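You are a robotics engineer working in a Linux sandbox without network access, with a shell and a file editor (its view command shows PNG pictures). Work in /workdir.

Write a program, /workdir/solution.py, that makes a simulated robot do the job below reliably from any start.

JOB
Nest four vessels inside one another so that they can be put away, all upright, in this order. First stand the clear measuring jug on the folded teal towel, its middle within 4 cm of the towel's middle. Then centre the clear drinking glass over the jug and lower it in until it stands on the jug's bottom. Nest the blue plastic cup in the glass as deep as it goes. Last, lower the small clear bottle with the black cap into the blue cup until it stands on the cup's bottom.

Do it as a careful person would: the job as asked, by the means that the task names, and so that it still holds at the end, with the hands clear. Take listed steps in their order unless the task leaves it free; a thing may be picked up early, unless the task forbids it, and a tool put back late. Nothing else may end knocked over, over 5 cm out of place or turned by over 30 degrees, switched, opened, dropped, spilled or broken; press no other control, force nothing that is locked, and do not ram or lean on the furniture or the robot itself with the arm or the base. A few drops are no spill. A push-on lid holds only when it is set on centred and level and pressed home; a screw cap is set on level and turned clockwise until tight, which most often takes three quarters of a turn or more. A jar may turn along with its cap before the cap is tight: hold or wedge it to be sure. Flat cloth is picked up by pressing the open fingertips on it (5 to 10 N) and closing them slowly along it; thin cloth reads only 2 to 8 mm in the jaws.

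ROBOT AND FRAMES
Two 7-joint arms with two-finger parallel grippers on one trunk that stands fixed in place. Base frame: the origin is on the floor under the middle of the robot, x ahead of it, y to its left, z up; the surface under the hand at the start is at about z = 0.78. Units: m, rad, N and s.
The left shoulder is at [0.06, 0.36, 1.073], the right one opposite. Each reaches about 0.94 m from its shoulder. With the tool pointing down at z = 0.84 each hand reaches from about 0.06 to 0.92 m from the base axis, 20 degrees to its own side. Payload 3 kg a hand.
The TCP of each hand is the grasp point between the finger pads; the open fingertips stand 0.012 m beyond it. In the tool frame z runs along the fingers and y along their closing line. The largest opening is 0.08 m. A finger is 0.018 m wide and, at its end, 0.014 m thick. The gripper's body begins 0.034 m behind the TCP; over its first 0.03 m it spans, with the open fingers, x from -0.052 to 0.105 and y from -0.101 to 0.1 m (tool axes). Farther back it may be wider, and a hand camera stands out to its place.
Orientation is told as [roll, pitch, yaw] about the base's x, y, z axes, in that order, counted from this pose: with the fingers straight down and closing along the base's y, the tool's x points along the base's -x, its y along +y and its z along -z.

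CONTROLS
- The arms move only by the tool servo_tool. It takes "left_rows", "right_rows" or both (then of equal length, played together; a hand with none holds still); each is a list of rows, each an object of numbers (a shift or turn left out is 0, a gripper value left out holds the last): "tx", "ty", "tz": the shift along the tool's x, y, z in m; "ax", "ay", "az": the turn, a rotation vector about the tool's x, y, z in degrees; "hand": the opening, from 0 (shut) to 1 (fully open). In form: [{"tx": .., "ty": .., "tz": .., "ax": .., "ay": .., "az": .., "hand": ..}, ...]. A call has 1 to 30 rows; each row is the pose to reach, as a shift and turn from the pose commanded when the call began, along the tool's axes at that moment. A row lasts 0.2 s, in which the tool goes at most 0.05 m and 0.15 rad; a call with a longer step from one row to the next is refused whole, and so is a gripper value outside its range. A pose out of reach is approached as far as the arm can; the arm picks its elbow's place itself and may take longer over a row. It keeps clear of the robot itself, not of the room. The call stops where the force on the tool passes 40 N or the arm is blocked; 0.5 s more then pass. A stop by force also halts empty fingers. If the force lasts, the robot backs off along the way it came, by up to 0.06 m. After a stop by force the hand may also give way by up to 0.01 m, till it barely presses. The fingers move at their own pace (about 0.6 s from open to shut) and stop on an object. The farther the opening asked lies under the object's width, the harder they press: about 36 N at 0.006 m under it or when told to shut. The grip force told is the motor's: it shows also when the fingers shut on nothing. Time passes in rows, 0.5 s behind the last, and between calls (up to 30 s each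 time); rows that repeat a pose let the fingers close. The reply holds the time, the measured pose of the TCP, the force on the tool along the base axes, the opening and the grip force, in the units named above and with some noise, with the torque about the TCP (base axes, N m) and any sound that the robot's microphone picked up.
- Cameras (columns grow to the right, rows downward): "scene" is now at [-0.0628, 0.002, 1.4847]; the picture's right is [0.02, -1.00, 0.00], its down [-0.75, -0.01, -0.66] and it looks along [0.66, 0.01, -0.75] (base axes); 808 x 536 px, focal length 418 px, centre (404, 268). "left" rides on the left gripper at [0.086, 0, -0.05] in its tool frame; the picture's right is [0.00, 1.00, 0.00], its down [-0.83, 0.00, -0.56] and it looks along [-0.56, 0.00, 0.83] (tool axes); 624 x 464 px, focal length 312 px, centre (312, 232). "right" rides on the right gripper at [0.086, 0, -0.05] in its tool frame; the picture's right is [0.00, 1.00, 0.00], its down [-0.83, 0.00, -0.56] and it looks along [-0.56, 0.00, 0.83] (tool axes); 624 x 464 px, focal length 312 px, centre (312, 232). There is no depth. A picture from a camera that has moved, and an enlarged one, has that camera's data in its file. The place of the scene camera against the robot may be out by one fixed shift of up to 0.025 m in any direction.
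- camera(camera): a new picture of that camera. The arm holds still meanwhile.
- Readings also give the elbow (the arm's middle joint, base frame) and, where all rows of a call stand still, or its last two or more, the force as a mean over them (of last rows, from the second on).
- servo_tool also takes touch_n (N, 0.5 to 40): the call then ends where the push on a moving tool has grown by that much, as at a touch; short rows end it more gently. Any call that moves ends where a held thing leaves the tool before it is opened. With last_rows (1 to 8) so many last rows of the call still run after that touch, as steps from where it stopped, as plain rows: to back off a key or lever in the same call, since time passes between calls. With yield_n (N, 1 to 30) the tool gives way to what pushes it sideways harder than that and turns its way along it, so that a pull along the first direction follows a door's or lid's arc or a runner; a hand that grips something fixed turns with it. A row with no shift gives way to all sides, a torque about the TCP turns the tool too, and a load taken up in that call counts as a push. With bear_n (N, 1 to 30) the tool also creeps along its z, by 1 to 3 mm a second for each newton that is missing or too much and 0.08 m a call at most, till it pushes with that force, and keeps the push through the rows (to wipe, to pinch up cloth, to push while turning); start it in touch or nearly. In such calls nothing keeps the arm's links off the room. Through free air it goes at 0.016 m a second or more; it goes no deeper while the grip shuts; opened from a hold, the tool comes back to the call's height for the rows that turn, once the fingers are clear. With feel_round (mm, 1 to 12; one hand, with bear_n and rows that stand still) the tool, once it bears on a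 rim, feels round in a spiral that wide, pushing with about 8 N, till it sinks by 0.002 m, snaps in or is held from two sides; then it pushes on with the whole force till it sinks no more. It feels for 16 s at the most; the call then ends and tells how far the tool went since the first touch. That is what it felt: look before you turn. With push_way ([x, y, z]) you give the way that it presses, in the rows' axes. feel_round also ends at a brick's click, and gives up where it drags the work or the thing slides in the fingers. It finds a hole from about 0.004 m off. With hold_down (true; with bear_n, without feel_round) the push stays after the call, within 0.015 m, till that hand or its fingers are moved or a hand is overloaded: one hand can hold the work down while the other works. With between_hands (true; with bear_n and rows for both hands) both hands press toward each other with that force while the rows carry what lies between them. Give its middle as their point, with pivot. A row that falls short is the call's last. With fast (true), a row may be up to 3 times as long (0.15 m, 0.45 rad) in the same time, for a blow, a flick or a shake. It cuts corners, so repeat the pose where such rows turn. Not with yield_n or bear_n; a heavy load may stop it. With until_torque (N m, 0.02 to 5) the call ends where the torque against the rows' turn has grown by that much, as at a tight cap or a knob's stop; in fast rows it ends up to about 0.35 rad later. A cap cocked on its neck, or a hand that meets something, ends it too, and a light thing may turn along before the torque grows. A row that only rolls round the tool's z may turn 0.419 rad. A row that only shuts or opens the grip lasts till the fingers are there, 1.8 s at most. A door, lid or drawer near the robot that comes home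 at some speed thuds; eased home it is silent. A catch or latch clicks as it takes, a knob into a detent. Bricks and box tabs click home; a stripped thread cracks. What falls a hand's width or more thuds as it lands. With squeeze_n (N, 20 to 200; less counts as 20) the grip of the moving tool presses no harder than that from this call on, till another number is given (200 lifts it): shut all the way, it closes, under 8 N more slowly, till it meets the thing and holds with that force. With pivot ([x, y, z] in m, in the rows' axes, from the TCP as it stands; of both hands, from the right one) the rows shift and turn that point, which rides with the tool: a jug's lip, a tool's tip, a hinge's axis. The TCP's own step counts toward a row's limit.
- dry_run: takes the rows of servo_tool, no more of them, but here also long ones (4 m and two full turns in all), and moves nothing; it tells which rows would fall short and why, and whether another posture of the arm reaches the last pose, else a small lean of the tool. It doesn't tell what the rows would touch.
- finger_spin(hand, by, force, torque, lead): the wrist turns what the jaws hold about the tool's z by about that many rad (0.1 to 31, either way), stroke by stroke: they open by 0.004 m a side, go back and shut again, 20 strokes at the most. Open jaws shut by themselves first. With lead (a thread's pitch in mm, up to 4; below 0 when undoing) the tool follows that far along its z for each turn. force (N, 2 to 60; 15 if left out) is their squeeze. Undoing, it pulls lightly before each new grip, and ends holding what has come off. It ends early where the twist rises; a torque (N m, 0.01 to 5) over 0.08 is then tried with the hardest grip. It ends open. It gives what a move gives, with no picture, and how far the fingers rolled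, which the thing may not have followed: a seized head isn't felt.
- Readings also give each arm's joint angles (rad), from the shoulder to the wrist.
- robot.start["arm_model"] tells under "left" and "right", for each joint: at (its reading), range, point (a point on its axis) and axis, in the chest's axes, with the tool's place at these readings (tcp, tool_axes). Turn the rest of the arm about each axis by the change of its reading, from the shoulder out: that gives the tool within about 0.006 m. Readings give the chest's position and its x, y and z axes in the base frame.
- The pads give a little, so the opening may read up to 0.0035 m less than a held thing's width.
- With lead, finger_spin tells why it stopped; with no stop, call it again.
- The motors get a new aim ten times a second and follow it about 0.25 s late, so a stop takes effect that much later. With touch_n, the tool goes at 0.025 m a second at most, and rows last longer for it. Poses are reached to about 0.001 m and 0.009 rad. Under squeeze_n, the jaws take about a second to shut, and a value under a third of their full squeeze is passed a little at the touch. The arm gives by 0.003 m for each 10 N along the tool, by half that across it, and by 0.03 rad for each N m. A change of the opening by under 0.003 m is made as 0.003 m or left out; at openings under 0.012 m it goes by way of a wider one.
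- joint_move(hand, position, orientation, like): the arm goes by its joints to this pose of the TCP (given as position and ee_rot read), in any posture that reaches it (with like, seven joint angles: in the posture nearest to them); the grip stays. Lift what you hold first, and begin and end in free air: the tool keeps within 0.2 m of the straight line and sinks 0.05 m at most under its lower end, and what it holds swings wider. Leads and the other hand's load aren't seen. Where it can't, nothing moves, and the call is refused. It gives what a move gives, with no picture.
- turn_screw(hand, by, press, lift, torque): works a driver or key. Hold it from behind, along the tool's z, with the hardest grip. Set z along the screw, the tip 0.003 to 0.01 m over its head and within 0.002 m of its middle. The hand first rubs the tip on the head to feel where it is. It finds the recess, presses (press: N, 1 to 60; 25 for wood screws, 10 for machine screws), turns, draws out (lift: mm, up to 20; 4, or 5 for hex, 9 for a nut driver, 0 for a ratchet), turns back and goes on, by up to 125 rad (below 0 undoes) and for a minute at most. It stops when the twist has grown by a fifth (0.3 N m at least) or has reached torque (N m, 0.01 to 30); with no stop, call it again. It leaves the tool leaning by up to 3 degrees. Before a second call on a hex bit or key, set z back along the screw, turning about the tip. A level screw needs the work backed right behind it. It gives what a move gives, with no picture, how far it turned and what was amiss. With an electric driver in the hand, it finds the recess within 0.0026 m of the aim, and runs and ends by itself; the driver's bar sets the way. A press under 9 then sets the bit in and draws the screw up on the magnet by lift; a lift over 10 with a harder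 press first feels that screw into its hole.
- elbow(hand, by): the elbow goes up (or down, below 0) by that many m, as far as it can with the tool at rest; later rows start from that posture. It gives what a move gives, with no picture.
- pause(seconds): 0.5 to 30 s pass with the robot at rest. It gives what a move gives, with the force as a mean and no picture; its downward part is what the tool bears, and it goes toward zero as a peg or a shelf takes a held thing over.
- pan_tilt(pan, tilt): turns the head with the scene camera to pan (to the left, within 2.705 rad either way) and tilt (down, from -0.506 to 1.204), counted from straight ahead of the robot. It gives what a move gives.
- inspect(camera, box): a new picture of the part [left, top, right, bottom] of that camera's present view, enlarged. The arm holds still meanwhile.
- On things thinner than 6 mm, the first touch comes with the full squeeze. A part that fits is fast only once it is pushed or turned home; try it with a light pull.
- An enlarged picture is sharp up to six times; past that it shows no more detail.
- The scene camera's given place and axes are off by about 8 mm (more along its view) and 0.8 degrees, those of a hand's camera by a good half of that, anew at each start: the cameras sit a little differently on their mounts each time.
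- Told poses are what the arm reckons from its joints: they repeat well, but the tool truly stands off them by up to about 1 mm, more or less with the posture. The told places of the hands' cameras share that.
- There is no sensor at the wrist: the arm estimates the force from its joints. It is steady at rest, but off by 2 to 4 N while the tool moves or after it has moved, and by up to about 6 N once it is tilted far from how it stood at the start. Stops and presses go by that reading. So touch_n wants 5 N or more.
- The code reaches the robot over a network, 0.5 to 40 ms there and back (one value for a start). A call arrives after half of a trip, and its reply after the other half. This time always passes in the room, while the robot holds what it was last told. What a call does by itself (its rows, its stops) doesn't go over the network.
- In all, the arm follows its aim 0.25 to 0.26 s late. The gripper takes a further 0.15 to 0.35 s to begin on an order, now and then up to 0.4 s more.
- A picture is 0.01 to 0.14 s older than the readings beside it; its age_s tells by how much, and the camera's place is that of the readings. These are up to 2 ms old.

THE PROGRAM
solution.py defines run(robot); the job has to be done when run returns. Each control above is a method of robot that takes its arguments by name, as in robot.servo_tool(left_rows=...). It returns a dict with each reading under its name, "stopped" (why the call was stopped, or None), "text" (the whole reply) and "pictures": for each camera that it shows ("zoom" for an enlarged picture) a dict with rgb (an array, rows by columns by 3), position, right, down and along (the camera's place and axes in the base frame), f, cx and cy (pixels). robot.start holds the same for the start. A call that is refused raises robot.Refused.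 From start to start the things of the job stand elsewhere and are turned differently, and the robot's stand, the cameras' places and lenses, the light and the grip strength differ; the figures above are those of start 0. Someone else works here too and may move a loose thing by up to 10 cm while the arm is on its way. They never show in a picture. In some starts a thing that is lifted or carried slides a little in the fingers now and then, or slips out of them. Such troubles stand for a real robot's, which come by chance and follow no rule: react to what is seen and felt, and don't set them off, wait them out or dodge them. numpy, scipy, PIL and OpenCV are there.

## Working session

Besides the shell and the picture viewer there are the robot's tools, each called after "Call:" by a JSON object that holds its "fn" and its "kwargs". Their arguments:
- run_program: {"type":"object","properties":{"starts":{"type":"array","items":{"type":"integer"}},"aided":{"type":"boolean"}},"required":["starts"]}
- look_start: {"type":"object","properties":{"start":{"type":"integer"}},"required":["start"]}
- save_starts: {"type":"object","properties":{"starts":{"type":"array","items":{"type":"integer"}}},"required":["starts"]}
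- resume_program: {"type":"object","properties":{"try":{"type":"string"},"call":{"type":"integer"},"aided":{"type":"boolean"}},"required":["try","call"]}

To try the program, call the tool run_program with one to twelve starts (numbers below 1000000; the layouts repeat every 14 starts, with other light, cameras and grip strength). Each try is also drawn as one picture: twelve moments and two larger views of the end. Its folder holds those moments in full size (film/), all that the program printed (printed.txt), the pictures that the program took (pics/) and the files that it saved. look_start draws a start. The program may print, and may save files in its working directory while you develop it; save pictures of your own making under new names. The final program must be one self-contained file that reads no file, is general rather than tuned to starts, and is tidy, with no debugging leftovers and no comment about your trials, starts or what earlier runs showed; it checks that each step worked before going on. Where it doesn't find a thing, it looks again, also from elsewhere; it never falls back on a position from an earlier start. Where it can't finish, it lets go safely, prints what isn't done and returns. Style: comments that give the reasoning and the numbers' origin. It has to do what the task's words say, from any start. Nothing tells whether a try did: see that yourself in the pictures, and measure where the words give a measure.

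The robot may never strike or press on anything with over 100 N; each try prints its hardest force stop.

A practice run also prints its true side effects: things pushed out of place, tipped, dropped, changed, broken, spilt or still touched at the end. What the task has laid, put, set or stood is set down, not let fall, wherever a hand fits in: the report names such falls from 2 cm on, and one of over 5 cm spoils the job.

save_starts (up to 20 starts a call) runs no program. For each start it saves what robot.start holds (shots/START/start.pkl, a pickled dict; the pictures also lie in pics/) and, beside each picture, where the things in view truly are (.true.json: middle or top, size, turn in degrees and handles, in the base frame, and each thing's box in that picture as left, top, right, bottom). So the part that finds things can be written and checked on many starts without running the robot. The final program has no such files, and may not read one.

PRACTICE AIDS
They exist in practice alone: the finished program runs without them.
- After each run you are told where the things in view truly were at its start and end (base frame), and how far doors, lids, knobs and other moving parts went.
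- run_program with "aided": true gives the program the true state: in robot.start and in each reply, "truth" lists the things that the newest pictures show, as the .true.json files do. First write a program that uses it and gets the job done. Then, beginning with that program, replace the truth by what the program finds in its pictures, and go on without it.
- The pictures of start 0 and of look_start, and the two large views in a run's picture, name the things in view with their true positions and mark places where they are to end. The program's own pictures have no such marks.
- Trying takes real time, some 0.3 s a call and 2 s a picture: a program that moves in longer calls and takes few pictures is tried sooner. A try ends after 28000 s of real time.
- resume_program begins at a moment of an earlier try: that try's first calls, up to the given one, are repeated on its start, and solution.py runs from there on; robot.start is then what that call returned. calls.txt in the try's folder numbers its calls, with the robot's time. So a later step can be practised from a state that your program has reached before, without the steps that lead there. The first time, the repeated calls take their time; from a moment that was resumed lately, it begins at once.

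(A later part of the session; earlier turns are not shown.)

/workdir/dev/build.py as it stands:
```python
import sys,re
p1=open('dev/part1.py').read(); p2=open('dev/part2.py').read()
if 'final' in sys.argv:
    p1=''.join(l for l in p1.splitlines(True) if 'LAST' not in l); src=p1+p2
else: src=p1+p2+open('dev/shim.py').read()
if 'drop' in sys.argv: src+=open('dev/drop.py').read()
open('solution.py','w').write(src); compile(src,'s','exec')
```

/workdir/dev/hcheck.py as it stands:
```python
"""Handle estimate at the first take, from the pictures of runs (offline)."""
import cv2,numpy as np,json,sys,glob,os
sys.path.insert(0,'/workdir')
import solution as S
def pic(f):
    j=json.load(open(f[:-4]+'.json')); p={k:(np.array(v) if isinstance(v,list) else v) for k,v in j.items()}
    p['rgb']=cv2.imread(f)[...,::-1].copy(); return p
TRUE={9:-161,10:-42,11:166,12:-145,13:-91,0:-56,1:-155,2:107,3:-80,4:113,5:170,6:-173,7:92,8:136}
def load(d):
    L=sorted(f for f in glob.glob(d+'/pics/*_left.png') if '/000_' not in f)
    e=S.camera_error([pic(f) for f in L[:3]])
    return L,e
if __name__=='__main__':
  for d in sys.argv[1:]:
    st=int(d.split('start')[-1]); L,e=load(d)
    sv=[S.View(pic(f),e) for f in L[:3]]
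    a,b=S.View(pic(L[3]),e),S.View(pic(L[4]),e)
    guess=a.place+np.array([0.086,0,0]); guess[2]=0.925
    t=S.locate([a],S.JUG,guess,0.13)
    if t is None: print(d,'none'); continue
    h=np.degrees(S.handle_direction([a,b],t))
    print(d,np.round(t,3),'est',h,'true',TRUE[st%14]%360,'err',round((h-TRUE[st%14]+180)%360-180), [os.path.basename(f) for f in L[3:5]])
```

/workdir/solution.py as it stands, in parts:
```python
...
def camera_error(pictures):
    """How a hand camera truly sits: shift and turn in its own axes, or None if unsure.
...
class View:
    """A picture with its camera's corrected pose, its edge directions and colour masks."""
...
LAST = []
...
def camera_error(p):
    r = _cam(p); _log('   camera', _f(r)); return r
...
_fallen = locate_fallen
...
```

View /tmp/m2.png

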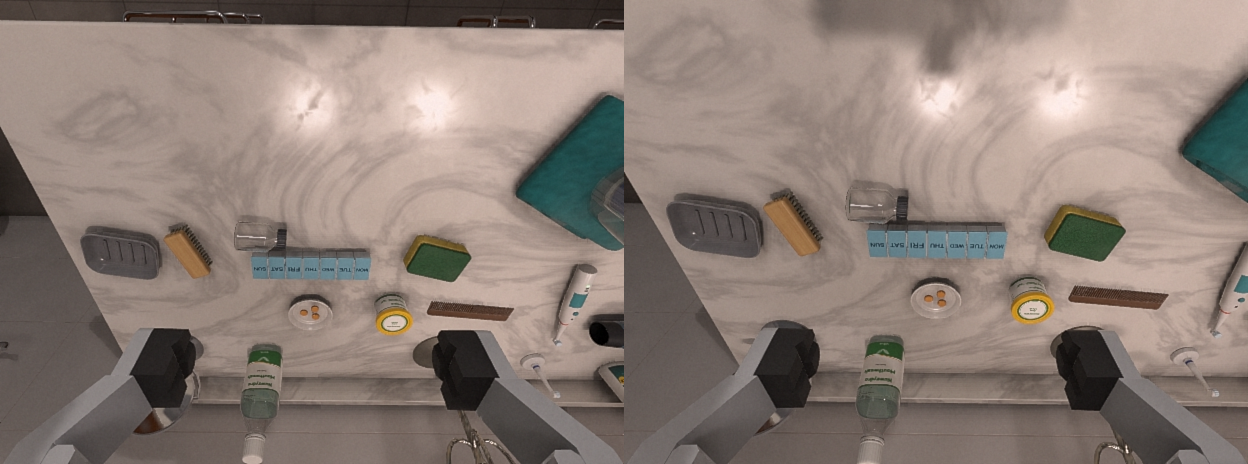

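```bash
cd /workdir && cat > dev/fscore.py <<'E'
import sys,re; sys.path.insert(0,'/workdir/dev')
from hcheck import *
from solution import *
import solution as S
from multiprocessing import Pool
def one(d):
    fs=sorted(f for f in glob.glob(d+'/pics/*.png') if '/000_' not in f and 'scene' not in f)
    pos=[np.array(json.load(open(f[:-4]+'.json'))['position']) for f in fs]
    eL=camera_error([pic(f) for f in fs[:3]]); eR=camera_error([pic(f) for f in fs[3:6]])
    out=[]
    for k in range(6,len(fs)-5):
        if all('left' in f for f in fs[k:k+3]) and all('right' in f for f in fs[k+3:k+6]) and pos[k][2]>1.17 and pos[k+5][2]>1.17:
            L=[View(pic(f),eL) for f in fs[k:k+3]]; R=[View(pic(f),eR) for f in fs[k+3:k+6]]
            line=d[5:]+' '+os.path.basename(fs[k])[:3]
            for tag,v in (('six',L+R),('R',R),('L',L)):
                S._fallen(v,np.array([.75,0,.78]),(0.25,0.7)); line+=' | %s %.2f %s %3.0f'%(tag,S.LAST[0],np.round(S.LAST[1][:2],2),np.degrees(S.LAST[2]))
            out.append(line)
    return out
if __name__=='__main__':
    os.chdir('/workdir')
    with Pool(4) as p:
        for o in p.map(one,sys.argv[1:]): print('\n'.join(o))
E
python3 dev/build.py; nproc; python3 dev/fscore.py runs/037_* runs/035_start82 runs/031_start40; rm -f log.txt
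```

```text
2
037_start0 129 | six 0.33 [ 0.88 -0.1 ]  86 | R 0.33 [ 1.   -0.07] 254 | L 0.40 [ 0.88 -0.09]  88
037_start0 142 | six 0.53 [ 0.54 -0.28] 108 | R 0.56 [ 0.54 -0.28] 109 | L 0.42 [ 0.88 -0.16] 266
037_start0 197 | six 0.68 [ 0.66 -0.36] 269 | R 0.67 [ 0.66 -0.36] 269 | L 0.38 [0.89 0.38] 187
037_start1 126 | six 0.52 [ 0.9  -0.19]  32 | R 0.69 [ 0.9  -0.19]  32 | L 0.37 [ 0.99 -0.11] 268
037_start1 148 | six 0.52 [ 0.9  -0.19]  31 | R 0.68 [ 0.9  -0.19]  33 | L 0.39 [1.   0.43] 190
037_start1 171 | six 0.51 [ 0.9  -0.19]  31 | R 0.69 [ 0.9  -0.19]  33 | L 0.39 [ 0.98 -0.11] 261
037_start10 138 | six 0.69 [ 0.72 -0.55]  74 | R 0.70 [ 0.72 -0.55]  74 | L 0.41 [0.95 0.33] 184
037_start10 193 | six 0.60 [ 0.72 -0.43] 265 | R 0.58 [ 0.71 -0.43] 264 | L 0.41 [0.95 0.33] 184
037_start11 131 | six 0.60 [ 0.81 -0.44] 249 | R 0.61 [ 0.81 -0.44] 248 | L 0.46 [ 0.95 -0.14]  72
037_start2 126 | six 0.65 [ 0.76 -0.21]  71 | R 0.63 [ 0.76 -0.21]  70 | L 0.39 [ 0.94 -0.17] 269
037_start3 131 | six 0.53 [ 0.84 -0.44] 273 | R 0.61 [ 0.83 -0.44] 270 | L 0.42 [ 0.93 -0.21] 261
037_start3 165 | six 0.56 [ 0.84 -0.44] 270 | R 0.60 [ 0.83 -0.44] 270 | L 0.43 [ 0.93 -0.21] 260
037_start3 237 | six 0.63 [ 0.78 -0.26]   4 | R 0.66 [ 0.78 -0.26]   3 | L 0.42 [0.95 0.33] 186
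037_start4 133 | six 0.59 [ 0.82 -0.26]  93 | R 0.59 [ 0.82 -0.26]  93 | L 0.41 [0.95 0.38] 188
037_start5 084 | six 0.33 [ 0.94 -0.17] 265 | R 0.39 [ 0.93 -0.17] 263 | L 0.40 [0.95 0.38] 186
037_start5 148 | six 0.63 [ 0.73 -0.24]  78 | R 0.63 [ 0.73 -0.24]  79 | L 0.40 [0.95 0.38] 186
037_start6 126 | six 0.35 [ 0.88 -0.16] 265 | R 0.60 [ 0.55 -0.36] 187 | L 0.41 [ 0.86 -0.17] 247
037_start6 140 | six 0.59 [ 0.55 -0.36] 187 | R 0.58 [ 0.55 -0.36] 188 | L 0.40 [ 0.9  -0.09]  69

037_start8 128 | six 0.60 [ 0.78 -0.53] 278 | R 0.60 [ 0.78 -0.52] 279 | L 0.39 [0.99 0.39] 187
037_start9 135 | six 0.42 [ 0.83 -0.4 ]  84 | R 0.49 [ 0.83 -0.4 ]  86 | L 0.38 [ 0.89 -0.17] 269
037_start9 149 | six 0.40 [ 0.83 -0.4 ]  85 | R 0.37 [ 0.88 -0.17] 264 | L 0.39 [0.91 0.38] 187
037_start9 162 | six 0.41 [ 0.82 -0.4 ]  87 | R 0.41 [ 0.82 -0.4 ]  87 | L 0.33 [0.9  0.38] 188
035_start82 126 | six 0.64 [ 0.71 -0.48] 270 | R 0.64 [ 0.71 -0.48] 270 | L 0.38 [0.95 0.38] 187
031_start40 147 | six 0.63 [ 0.73 -0.44] 282 | R 0.62 [ 0.73 -0.44] 282 | L 0.37 [0.95 0.38] 186
031_start40 200 | six 0.60 [ 0.71 -0.35] 270 | R 0.61 [ 0.71 -0.35] 270 | L 0.38 [0.95 0.38] 188
```

```bash
cd /workdir && awk '/see fallen/{f=1} f' runs/037_start1/log.txt | grep -v picture | grep -vE "^left|0.62, -0" | sed -n '1,8p;19,36p' | cut -c1-150; python3 - <<'E'
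import cv2,glob,numpy as np,json
fs=[f for f in sorted(glob.glob('/workdir/runs/037_start1/pics/*right.png'))]
near=[f for f in fs if int(f[-13:-10])>126 and json.load(open(f[:-4]+'.json'))['position'][2]<0.96]
print([f[-13:-10] for f in near])
cv2.imwrite('/tmp/m2.png',np.hstack([cv2.imread(near[0]),cv2.imread(near[2])]))
E
```

```text
   see fallen 6 [0.9011, -0.1888, 0.804] 32 score 0.52
right go [0.9011, -0.1888, 1.03] tw 0 lean 0.0/20.5 err [-1.9, 1.4, 1.0] tipz 1.0310 w 0.08 F [-0.4, -2.7, 0.2] t 170.0 
right go [0.8463, -0.2009, 0.9431] tw 20 lean 20.6/20.6 roll -8 err [0.6, 1.1, -0.7] tipz 0.9425 w 0.08 F [-1.1, -2.5, 0.7] t 171.8 
right go [0.8792, -0.1936, 0.8597] tw 20 lean 20.6/20.6 roll -8 err [-0.5, 0.0, 0.9] tipz 0.8606 w 0.08 F [0.8, -0.6, 0.9] t 173.7 
   see fallen 1 None 122 score 0.29
right go [0.8787, -0.1936, 0.8906] tw 20 lean 20.5/20.5 err [-0.6, 0.0, -0.6] tipz 0.8900 w 0.08 F [-0.3, -3.2, -0.1] t 176.2 
right go [0.8781, -0.1937, 1.03] tw 20 lean 20.5/20.5 err [0.1, 0.1, 0.1] tipz 1.0301 w 0.08 F [0.8, -0.7, 1.7] t 177.9 
right go [0.7596, -0.3007, 1.03] tw 0 lean 0.0/0.0 err [0.1, 0.0, 0.3] tipz 1.0303 w 0.08 F [-0.8, -1.4, -1.5] t 179.6 
   see bottle 1 0.13 None score 0.50
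   see bottle 6 (0.25, 0.7) None score 0.40
   see fallen 6 [0.9045, -0.1871, 0.804] 31 score 0.51
right go [0.9045, -0.1871, 1.03] tw 0 lean 0.0/21.5 err [-0.5, 1.1, -0.9] tipz 1.0291 w 0.08 F [-1.0, -0.6, -0.6] t 221.2 
right go [0.8462, -0.2, 0.9416] tw 19 lean 22.2/22.2 roll -8 err [0.3, -1.6, -0.6] tipz 0.9410 w 0.08 F [-0.6, -3.1, -0.1] t 222.5 
right go [0.8812, -0.1923, 0.8591] tw 19 lean 22.2/22.2 roll -8 err [0.1, -0.4, 0.2] tipz 0.8593 w 0.08 F [-0.9, -1.4, 0.5] t 224.4 
   see fallen 1 [0.9139, -0.18, 0.804] 32 score 0.48
right go [0.8985, -0.1838, 0.8407] tw 20 lean 22.2/22.2 roll -8 err [-0.2, 0.3, 0.1] tipz 0.8408 w 0.08 F [0.1, -2.2, -1.1] t 226.2 
right fingers 0.045 tipz 0.8411 -> 0.045 F [0.5, -2.8, -1.3] t 227.4 
right go [0.9191, -0.1781, 0.7957] tw 20 lean 22.2/25.7 roll -8 err [0.1, 0.2, -0.1] tipz 0.7957 w 0.045 F [-0.7, -2.4, 0.8] t 230.7 
right fingers 0.0 tipz 0.7957 -> 0.0319 F [0.1, -1.4, 1.5] t 232.3 
right go [0.8921, -0.1847, 0.86] tw 20 lean 22.2/22.2 roll -8 err [-0.4, -0.1, -1.5] tipz 0.8585 w 0.0319 F [2.2, -1.6, -0.9] t 233.6 
right go [0.7596, -0.3007, 0.85] tw 0 lean 22.2/22.2 err [1.3, 0.8, 0.6] tipz 0.8663 w 0.0319 F [-1.5, -3.9, -0.9] t 236.1 
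right go [0.7596, -0.3007, 0.85] tw -90 lean 22.2/22.2 err [-0.5, 0.6, 0.2] tipz 0.8659 w 0.0319 F [-1.1, -0.1, -1.3] t 239.0 
right go [0.7596, -0.3007, 0.814] tw -90 lean 22.2/22.2 err [0.5, -1.0, 0.4] tipz 0.8301 w 0.0319 F [-0.1, -0.8, 0.2] t 241.7 
right go [0.7596, -0.3007, 0.768] tw -90 lean 22.2/22.2 err [-0.0, -0.8, 9.1] tipz 0.7928 w 0.0319 F [-2.0, -1.6, -1.4] t 245.4  (right hand): the for
right fingers 0.0359 tipz 0.7927 -> 0.0359 F [-2.5, -0.9, 0.3] t 246.6 
right fingers 0.05 tipz 0.7927 -> 0.05 F [-2.6, -1.0, 0.3] t 247.5 
['142', '164', '186', '206', '230']
```

View /tmp/m2.png

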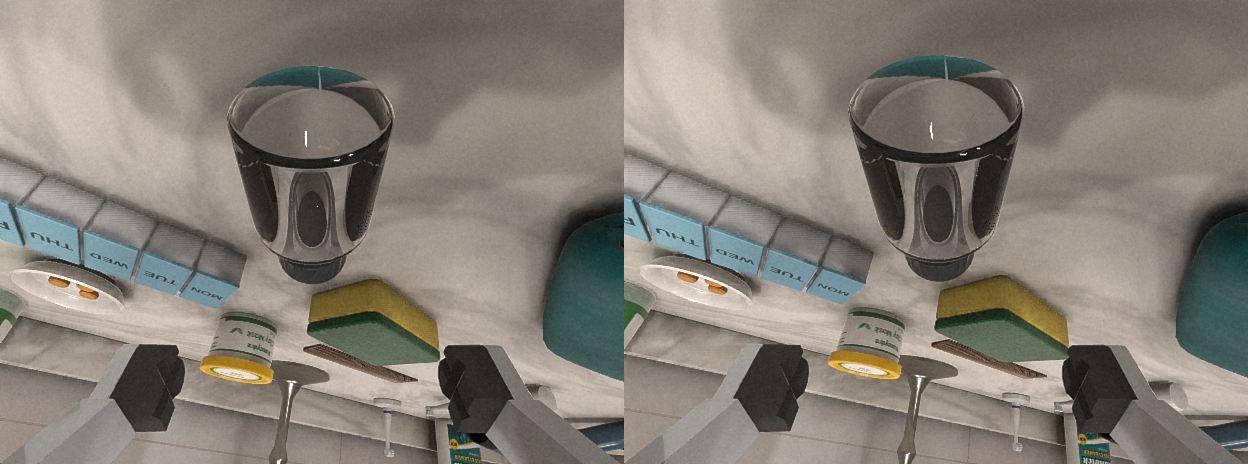

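```bash
cd /workdir && ls && ls dev && wc -l dev/part1.py dev/part2.py && cat dev/build.py
```

```text
__pycache__
dev
pics
runs
shots
solution.py
start0
X.pkl
a.png
b.png
build.py
chk.py
collect.py
data.py
drop.py
exp1.py
exp2.py
fscore.py
gauge.pkl
gauge.py
handeye.pkl
handeye.py
hcheck.py
hmargin.py
hvar.py
hvar2.py
last.py
lib0.py
m0.png
m12.png
m4.png
m8.png
mech.py
mont.py
off.py
padfit.py
pads.pkl
part1.py
part1_034.py
part2.py
part2_034.py
part2_before_refactor.py
pk.py
resume82.py
shim.py
solution_033.py
solution_034.py
sum.py
t.py
tf.py
tj.py
vis.py
  380 dev/part1.py
  583 dev/part2.py
  963 total
import sys,re
p1=open('dev/part1.py').read(); p2=open('dev/part2.py').read()
if 'final' in sys.argv:
    p1=''.join(l for l in p1.splitlines(True) if 'LAST' not in l); src=p1+p2
else: src=p1+p2+open('dev/shim.py').read()
if 'drop' in sys.argv: src+=open('dev/drop.py').read()
open('solution.py','w').write(src); compile(src,'s','exec')
```

```bash
cd /workdir && cat dev/part1.py
```

```text
"""Nest a measuring jug, a glass, a cup and a bottle on a folded towel.

The jug and the glass are wider than the jaws, and the cup has to vanish inside the
glass, so these three are held from within by spreading the fingers. That also centres
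them on the hand. The bottle is pinched by its cap.

Everything is found with the hand cameras, by matching each vessel's known outline to
the edges in the pictures. Every vessel is looked at again just before it is taken, is
lowered by touch, and is measured where it stands before the next one is fetched. One
that slips out is looked for and fetched again; a bottle that has fallen over is stood up.
"""
from copy import copy
from dataclasses import dataclass, replace

import cv2
import numpy as np
from scipy.optimize import least_squares
from scipy.spatial.transform import Rotation

UP = np.array([0.0, 0.0, 1.0])
COUNTER = 0.78                          # height of the work surface
TOWEL_SIZE = (0.238, 0.176, 0.055)      # length, width and thickness as it lies folded


@dataclass(frozen=True)
class Vessel:
    """A vessel's measures (m), how it looks and how it is held."""
    name: str
    height: float
    floor: float        # thickness of its bottom
    cone: tuple         # the part that is matched: length from the top, top and low radius
    flanks: float       # weight of flanks and foot against the rim
    colour: str         # of its top as seen from above; "" for clear things
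    match: float        # least score: midway between a true outline and marble or clutter
    depth: float        # how far the fingertips go below its top
    free: float         # opening at which the fingers pass without touching it
    grip: float         # opening asked for: about 9 mm past the wall for a full grip
    held: tuple         # openings that read while it is in the hand
    gap: float          # it counts as set down this near to the floor under it


# The jug is held by the fingers' wide roots, 4 mm short of the gripper's body. Glass and
# cup are held shallow enough for those roots to stay clear of the glass's rim. With the
# bottle, the roots meet that rim about 12 mm before it stands: no hand fits in any deeper.
JUG = Vessel("jug", 0.145, 0.004, (0.145, 0.0595, 0.0497), 1.5, "", 0.39,
             0.042, 0.02, 0.08, (0.053, 0.077), 0.004)
GLASS = Vessel("glass", 0.130, 0.011, (0.130, 0.043, 0.0316), 1.0, "", 0.46,
               0.016, 0.015, 0.056, (0.044, 0.0545), 0.004)
CUP = Vessel("cup", 0.100, 0.004, (0.100, 0.0357, 0.0285), 0.0, "blue", 0.55,
             0.009, 0.015, 0.042, (0.030, 0.0405), 0.006)
BOTTLE = Vessel("bottle", 0.081, 0.0, (0.0135, 0.0161, 0.0165), 1.0, "black", 0.62,
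                0.008, 0.05, 0.0, (0.026, 0.037), 0.016)
ORDER = (JUG, GLASS, CUP, BOTTLE)

# A fallen bottle is matched by its cap and by its body, which begins 29 mm below the top.
# Seen from the side, their flanks are the sharpest edges.
BODY_RADIUS = 0.024
FALLEN_PARTS = (
    (0.0, replace(BOTTLE, colour="", flanks=2.0)),
    (0.029, replace(BOTTLE, colour="", flanks=5.0, cone=(0.052, BODY_RADIUS, BODY_RADIUS))))
FALLEN_MATCH = 0.48     # midway between its true outline and other dark things

# The jug's handle is two bars of oval section. Their ends, as (out from the axis, up from
# the rim), and the oval's half width and half thickness. The spout lies opposite.
HANDLE_BARS = (((0.063, -0.011), (0.088, -0.011)), ((0.0954, -0.035), (0.093, -0.100)))
HANDLE_OVAL = (0.0112, 0.006)
HANDLE_OUT, SPOUT_OUT = 0.101, 0.072


class Unfinished(Exception):
    """The job cannot be carried on."""


# ---------------------------------------------------------------------------- geometry

def turn(vector):
    return Rotation.from_rotvec(vector).as_matrix()


def toward(angle):
    """Level unit vectors at these angles from the base's x."""
    return np.stack([np.cos(angle), np.sin(angle), np.zeros_like(angle)], -1)


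def bearing(start, end):
    return np.arctan2(end[1] - start[1], end[0] - start[0])


def wrapped(angle):
    return (angle + np.pi) % (2 * np.pi) - np.pi


def degrees_between(a, b):
    return np.degrees(abs(wrapped(a - b)))


def apart(a, b):
    """Distance as seen from above."""
    return np.linalg.norm((a - b)[:2])


def at_height(point, z):
    return np.array([point[0], point[1], z])


def span(reach, step):
    count = round(reach / step)
    return np.arange(-count, count + 1) * step


def grid(*axes):
    return np.stack(np.meshgrid(*axes, indexing="ij"), -1).reshape(-1, len(axes))


# ------------------------------------------------------------------------------ vision

# The hand camera's told mount in the tool frame: place, and right / down / along as columns.
MOUNT_PLACE = np.array([0.0863, 0.0, -0.050])
MOUNT_AXES = Rotation.from_matrix(
    [[0, -0.8269, -0.5623], [1, 0, 0], [0, -0.5623, 0.8269]]).as_matrix()

# The four straight edges that the camera sees of a black finger pad: from, to, and the way
# out of the pad. Tool axes, with y counted from the pad's gripping face.
PAD_EDGES = np.array([
    [(0.0092, 0.003, 0.0094), (0.0092, 0.008, 0.0094), (0, 0, 1)],
    [(0.0092, 0.0094, 0.007), (0.0093, 0.0094, -0.004), (0, 1, 0)],
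    [(0.0065, 0.008, -0.0062), (-0.0055, 0.0079, -0.0063), (0, 1, 0)],
    [(-0.0072, 0.002, -0.0063), (-0.0072, 0.007, -0.0063), (-1, 0, 0)]])
FULLY_OPEN = 0.08


def sample(image, pixels):
    """Interpolated values at an array of (column, row); 0 outside the image."""
    flat = pixels.reshape(-1, 2).astype(np.float32)
    block = np.resize(flat, (len(flat) // 1024 + 1, 1024, 2))      # remap wants short sides
    values = cv2.remap(image, block, None, cv2.INTER_LINEAR).reshape(-1, *image.shape[2:])
    return values[:len(flat)].reshape(*pixels.shape[:-1], *image.shape[2:])


def camera_error(pictures):
    """How a hand camera truly sits: shift and turn in its own axes, or None if unsure.

    The mount may be a centimetre off, and the fingers fit the cup with under 2 mm to spare.
    Fitting the camera to its own open finger pads ties the pictures to the fingertips.
    """
    lens = pictures[0]
    greys = [cv2.GaussianBlur(p["rgb"].astype(np.float32).mean(2), (0, 0), 0.8) for p in pictures]
    edges = np.linspace(PAD_EDGES[:, 0], PAD_EDGES[:, 1], 10, axis=1) + [0, FULLY_OPEN / 2, 0]
    points = np.concatenate([edges, edges * [1, -1, 1]])
    outward = np.concatenate([PAD_EDGES[:, 2:], PAD_EDGES[:, 2:] * [1, -1, 1]])

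    def pixels(shift, rotation=(0, 0, 0), of=points):
        seen = ((of - MOUNT_PLACE) @ MOUNT_AXES - shift) @ turn(rotation)
        return seen[..., :2] / seen[..., 2:] * lens["f"] + [lens["cx"] - 0.5, lens["cy"] - 0.5]

    told = pixels(0)
    along = told[:, -1:] - told[:, :1]
    normal = along[..., ::-1] * [-1, 1] / np.linalg.norm(along, axis=-1, keepdims=True)
    side = np.sum((pixels(0, of=points + 0.001 * outward) - told) * normal, -1, keepdims=True)
    normal = normal * np.sign(side)

    # First the shift at which the pads are darkest against what lies 2.5 px outside them.
    shifts = grid(span(0.009, 0.00075), span(0.012, 0.00075), span(0.021, 0.0015))
    tried, step = pixels(shifts[:, None, None], of=points[:, ::3]), 2.5 * normal[:, ::3]
    contrast = np.mean([
        np.clip(np.log((sample(grey, tried + step) + 10) / (sample(grey, tried - step) + 10)),
                -0.5, 0.5).mean((1, 2)) for grey in greys], 0)
    error = np.r_[shifts[contrast.argmax()], 0, 0, 0]

    # Then snap to the steepest rise across each edge and fit shift and turn to those points.
    for reach in (4, 2):
        steps, now = span(reach, 0.1), pixels(error[:3], error[3:])
        lines = now[:, :, None] + normal[:, :, None] * steps[:, None]
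        step = 0.7 * normal[:, :, None]
        rise = np.array([sample(grey, lines + step) - sample(grey, lines - step) for grey in greys])
        found, clear = now + normal * steps[rise.argmax(-1)][..., None], rise.max(-1) > 6

        def misses(trial):
            return np.sum((pixels(trial[:3], trial[3:]) - found) * normal, -1)[clear]

        # The turn is known to be about 0.006 rad at most, which steadies the fit.
        error = least_squares(lambda trial: np.r_[misses(trial), trial[3:] / 0.006], error,
                              loss="soft_l1", f_scale=0.3, x_scale=1e-3).x
    good = contrast.max() > 0.3 and clear.mean() > 0.6 and np.median(abs(misses(error))) < 0.6
    return error if good else None


class View:
    """A picture with its camera's corrected pose, its edge directions and colour masks."""

    def __init__(self, picture, error):
        axes = np.transpose([picture["right"], picture["down"], picture["along"]])
        told = Rotation.from_matrix(axes).as_matrix()
        self.place = picture["position"] + told @ error[:3]
        self.axes = told @ turn(error[3:])
        self.focal = picture["f"]
        self.centre = np.array([picture["cx"], picture["cy"]]) - 0.5
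        rgb = cv2.GaussianBlur(picture["rgb"].astype(np.float32), (0, 0), 1.0)

        # Clear plastic shows only a few grey levels, so an edge counts by its direction
        # (as cos and sin of twice its angle), in full once it is well above the grain.
        light = np.log(rgb + 25)
        gx, gy = cv2.Sobel(light, -1, 1, 0), cv2.Sobel(light, -1, 0, 1)
        xx, xy, yy = (gx * gx).mean(2), (gx * gy).mean(2), (gy * gy).mean(2)
        scale = xx + yy + 4 * np.median(xx + yy) + 1e-5
        self.edges = np.dstack([(xx - yy) / scale, 2 * xy / scale, np.ones_like(xx)])

        # Within 9 px, clear plastic changes the light's logarithm by less than 0.5, even
        # over the dark towel. A stronger change is something behind it, such as a black cord.
        change = cv2.morphologyEx(light.mean(2), cv2.MORPH_GRADIENT, np.ones((9, 9), np.uint8))
        self.faint = (change < 0.5).astype(np.float32)

        # The bright half of a picture is mostly white marble: it gives the colour cast.
        grey = rgb.mean(2)
        white = np.median(rgb[grey >= np.median(grey)], axis=0)
        r, g, b = np.moveaxis((rgb + 3) / (white + 3), 2, 0)
        masks = {"teal": (g + b > 2.24 * r) & (b > 0.9 * g) & (b < 1.14 * g),
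                 "blue": (b > 1.5 * r) & (b > 1.3 * g),
                 "black": (g < 0.65) & (b < 1.4 * r)}
        self.masks = {name: mask.astype(np.float32) for name, mask in masks.items()}

    def turned(self, rotation):
        """The same picture in a world that is turned about its origin."""
        other = copy(self)
        other.place, other.axes = rotation @ self.place, rotation @ self.axes
        return other

    def pixels(self, points):
        seen = (points - self.place) @ self.axes
        return seen[..., :2] / np.maximum(seen[..., 2:], 0.005) * self.focal + self.centre

    def support(self, points, tangents):
        """For points of a curve: is there an edge along it (-1 to 1), and are they in view."""
        at = self.pixels(points)
        du, dv = np.moveaxis(self.pixels(points + 0.001 * tangents) - at, -1, 0)
        cos, sin, in_view = np.moveaxis(sample(self.edges, at), -1, 0)
        return (cos * (dv * dv - du * du) - sin * 2 * du * dv) / (du * du + dv * dv + 1e-9), in_view


def outline(view, vessel, tops, count):
    """Points and tangents of the outline for each of these top middles.

    It is the rim, the near arc of the foot and the two flanks along which the view grazes.
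    """
    length, rim, foot = vessel.cone
    away = view.place - tops
    radius_at_camera = rim + (rim - foot) / length * away[:, 2:]
    distance = np.linalg.norm(away[:, :2], axis=1, keepdims=True)
    graze = np.arccos(np.clip(radius_at_camera / (distance + 1e-9), -1, 1))
    few = count // 4
    ring, flank = np.arange(count) * 2 * np.pi / count, np.linspace(0.1, 0.9, few)
    angles = np.concatenate([ring + 0 * graze, graze * np.linspace(-1, 1, few),
                             graze + 0 * flank, -graze + 0 * flank], 1)
    out = toward(np.arctan2(away[:, 1:2], away[:, :1]) + angles)
    wall = out * (foot - rim) - UP * length
    points = tops[:, None] + out * rim + wall * np.r_[0 * ring, np.ones(few), flank, flank][:, None]
    return points, np.concatenate([np.cross(UP, out[:, :-2 * few]), wall[:, -2 * few:] / length], 1)


def scores(views, vessel, tops, count):
    """How well the vessel, upright with its top at each of these places, explains the views."""
    if len(tops) > 3000:
        halves = np.array_split(tops, 2)        # to keep the arrays small
        return np.concatenate([scores(views, vessel, half, count) for half in halves])
    weights = np.r_[np.ones(count), np.full(count // 4 * 3, vessel.flanks)]
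    inside = tops[:, None] + 0.7 * vessel.cone[1] * toward(np.arange(8) * np.pi / 4)
    total = seen = coloured = 0.0
    for view in views:
        support, in_view = view.support(*outline(view, vessel, tops, count))
        total, seen = total + support @ weights, seen + in_view @ weights
        if vessel.colour:
            share = sample(view.masks[vessel.colour], view.pixels(inside)).mean(1)
            coloured = np.maximum(coloured, share)
    # A sliver at a picture's border must not score as well as a whole outline.
    score = total / np.maximum(seen, 0.6 * min(len(views), 3) * weights.sum())
    return score * (np.minimum(coloured / 0.4, 1) if vessel.colour else 1)


def peak(places, values):
    """Middle of the best values: a rim has two close edges, which flatten the maximum."""
    weights = np.maximum(values - 0.75 * values.max(), 0) ** 2 + 1e-12
    return weights @ places / weights.sum()


def locate(views, vessel, around, reach, rise=0.0, hidden=0.0):
    """The middle of the vessel's top, or None if the views don't show it.

    It is sought within `reach` (one value, or x and y) and `rise` of `around`.
    `hidden` is the share of its outline that the hand or its load may cover.
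    """
    # Steps of 3 px at the vessel's distance cannot jump over an edge.
    step = 3 * min(np.linalg.norm(v.place - around) / v.focal for v in views)
    reach_x, reach_y = np.broadcast_to(reach, 2)
    tops = around + grid(span(reach_x, step), span(reach_y, step), span(rise, 2 * step))
    best = tops[scores(views, vessel, tops, 24).argmax()]
    # Height is hardest to tell along the line of sight, so the fine search runs along it.
    sight = (views[0].place - best) / (views[0].place - best)[2]
    fine = grid(span(1.7 * step, step / 4), span(1.7 * step, step / 4),
                span(5 * step if rise else 0, step / 2))
    tops = best + fine * [1, 1, 0] + fine[:, 2:] * sight
    values = scores(views, vessel, tops, 96)
    LAST[:] = [values.max()]
    return peak(tops, values) if values.max() > vessel.match * (1 - hidden) else None


def locate_fallen(views, around, reach):
    """For the bottle lying on the counter: its cap's middle and the way that points, or None."""
    step = 3 * min(np.linalg.norm(v.place - around) / v.focal for v in views)
    reach_x, reach_y = np.broadcast_to(reach, 2)
    caps = grid(span(reach_x, step), span(reach_y, step), [0])
    caps += at_height(around, COUNTER + BODY_RADIUS)
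    # Only black spots of about the cap's size are worth trying in every direction.
    rings = caps[:, None, None] + np.array([0.005, 0.028])[:, None, None] * toward(np.arange(6.0))
    black = sum(sample(view.masks["black"], view.pixels(rings)) for view in views).mean(2)
    caps = caps[np.argsort(black[:, 1] - black[:, 0])[:600]]

    def best(caps, angles, count):
        values = np.zeros((len(angles), len(caps)))
        for row, angle in zip(values, angles):
            # In a world turned by a quarter, it stands and is scored like any other vessel.
            stand = turn(np.cross(toward(angle), UP) * np.pi / 2)
            upright = [view.turned(stand) for view in views]
            tops = caps @ stand.T + UP * BOTTLE.cone[0] / 2
            row += np.mean([scores(upright, part, tops - UP * down, count)
                            for down, part in FALLEN_PARTS], 0)
        i, k = np.unravel_index(values.argmax(), values.shape)
        return caps[k], angles[i], values.max()

    cap, angle, _ = best(caps, np.radians(np.arange(0, 360, 6)), 24)
    fine = span(1.5 * step, step / 3)
    cap, angle, value = best(cap + grid(fine, fine, [0]), angle + np.radians(span(6, 1)), 64)
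    LAST[:] = [value, cap, angle]
    return (cap, angle) if value > FALLEN_MATCH else None


def handle_direction(views, top):
    """The angle at which the jug's handle stands out."""
    angles = np.radians(np.arange(0.0, 360.0))
    out = toward(angles)[:, None]
    across, score = np.cross(UP, out), 0
    wide, thick = HANDLE_OVAL
    for ends in HANDLE_BARS:
        line = np.linspace(*ends, 10)
        points = top + out * line[:, :1] + UP * line[:, 1:]
        along = (points[:, -1:] - points[:, :1]) / np.linalg.norm(line[-1] - line[0])
        flat = np.cross(along, across)
        for view in views:
            # The bar's outline is where its oval reaches farthest across the line of sight.
            normal = np.cross(along, points - view.place)
            a, b = wide * np.sum(normal * across, -1), thick * np.sum(normal * flat, -1)
            way = np.arctan2(b, a)[..., None]
            edge = wide * np.cos(way) * across + thick * np.sin(way) * flat
            for side in (points + edge, points - edge):
                faint = sample(view.faint, view.pixels(side))
                score = score + np.sum(view.support(side, along)[0] * faint, 1)
    return angles[score.argmax()]


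def locate_towel(views, around, reach):
    """The middle of the towel's top, or None: where a rectangle of its size covers most teal."""
    cell = 0.003
    length, width, thickness = TOWEL_SIZE
    xs, ys = (span(r + 0.15, cell) for r in np.broadcast_to(reach, 2))
    # On the level of half its thickness, its near and far sides stand out equally.
    places = at_height(around, COUNTER + thickness / 2) + grid(xs, ys, [0]).reshape(len(xs), -1, 3)
    votes = [sample(2 * view.masks["teal"] - 1, view.pixels(places)) for view in views]
    teal = np.sum(votes, 0) / np.maximum(np.sum(np.abs(votes), 0), 1)
    teal = cv2.GaussianBlur(teal, (0, 0), 0.008 / cell)
    x, y = np.meshgrid(span(0.15, cell), span(0.15, cell), indexing="ij")
    cover = -1
    for angle in np.radians(np.arange(0, 180, 4)):
        box = ((abs(x * np.cos(angle) + y * np.sin(angle)) < length / 2)
               & (abs(y * np.cos(angle) - x * np.sin(angle)) < width / 2)).astype(np.float32)
        mean = cv2.filter2D(teal, -1, box / box.sum(), borderType=cv2.BORDER_CONSTANT)
        cover = np.maximum(cover, mean)
    LAST[:] = [cover.max()]
    if cover.max() < 0.45:      # 1 is all teal, -1 none; a load may hide a part of it
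        return None
    return at_height(places[cover > cover.max() - 0.01].mean(0), COUNTER + thickness)
LAST = []
```

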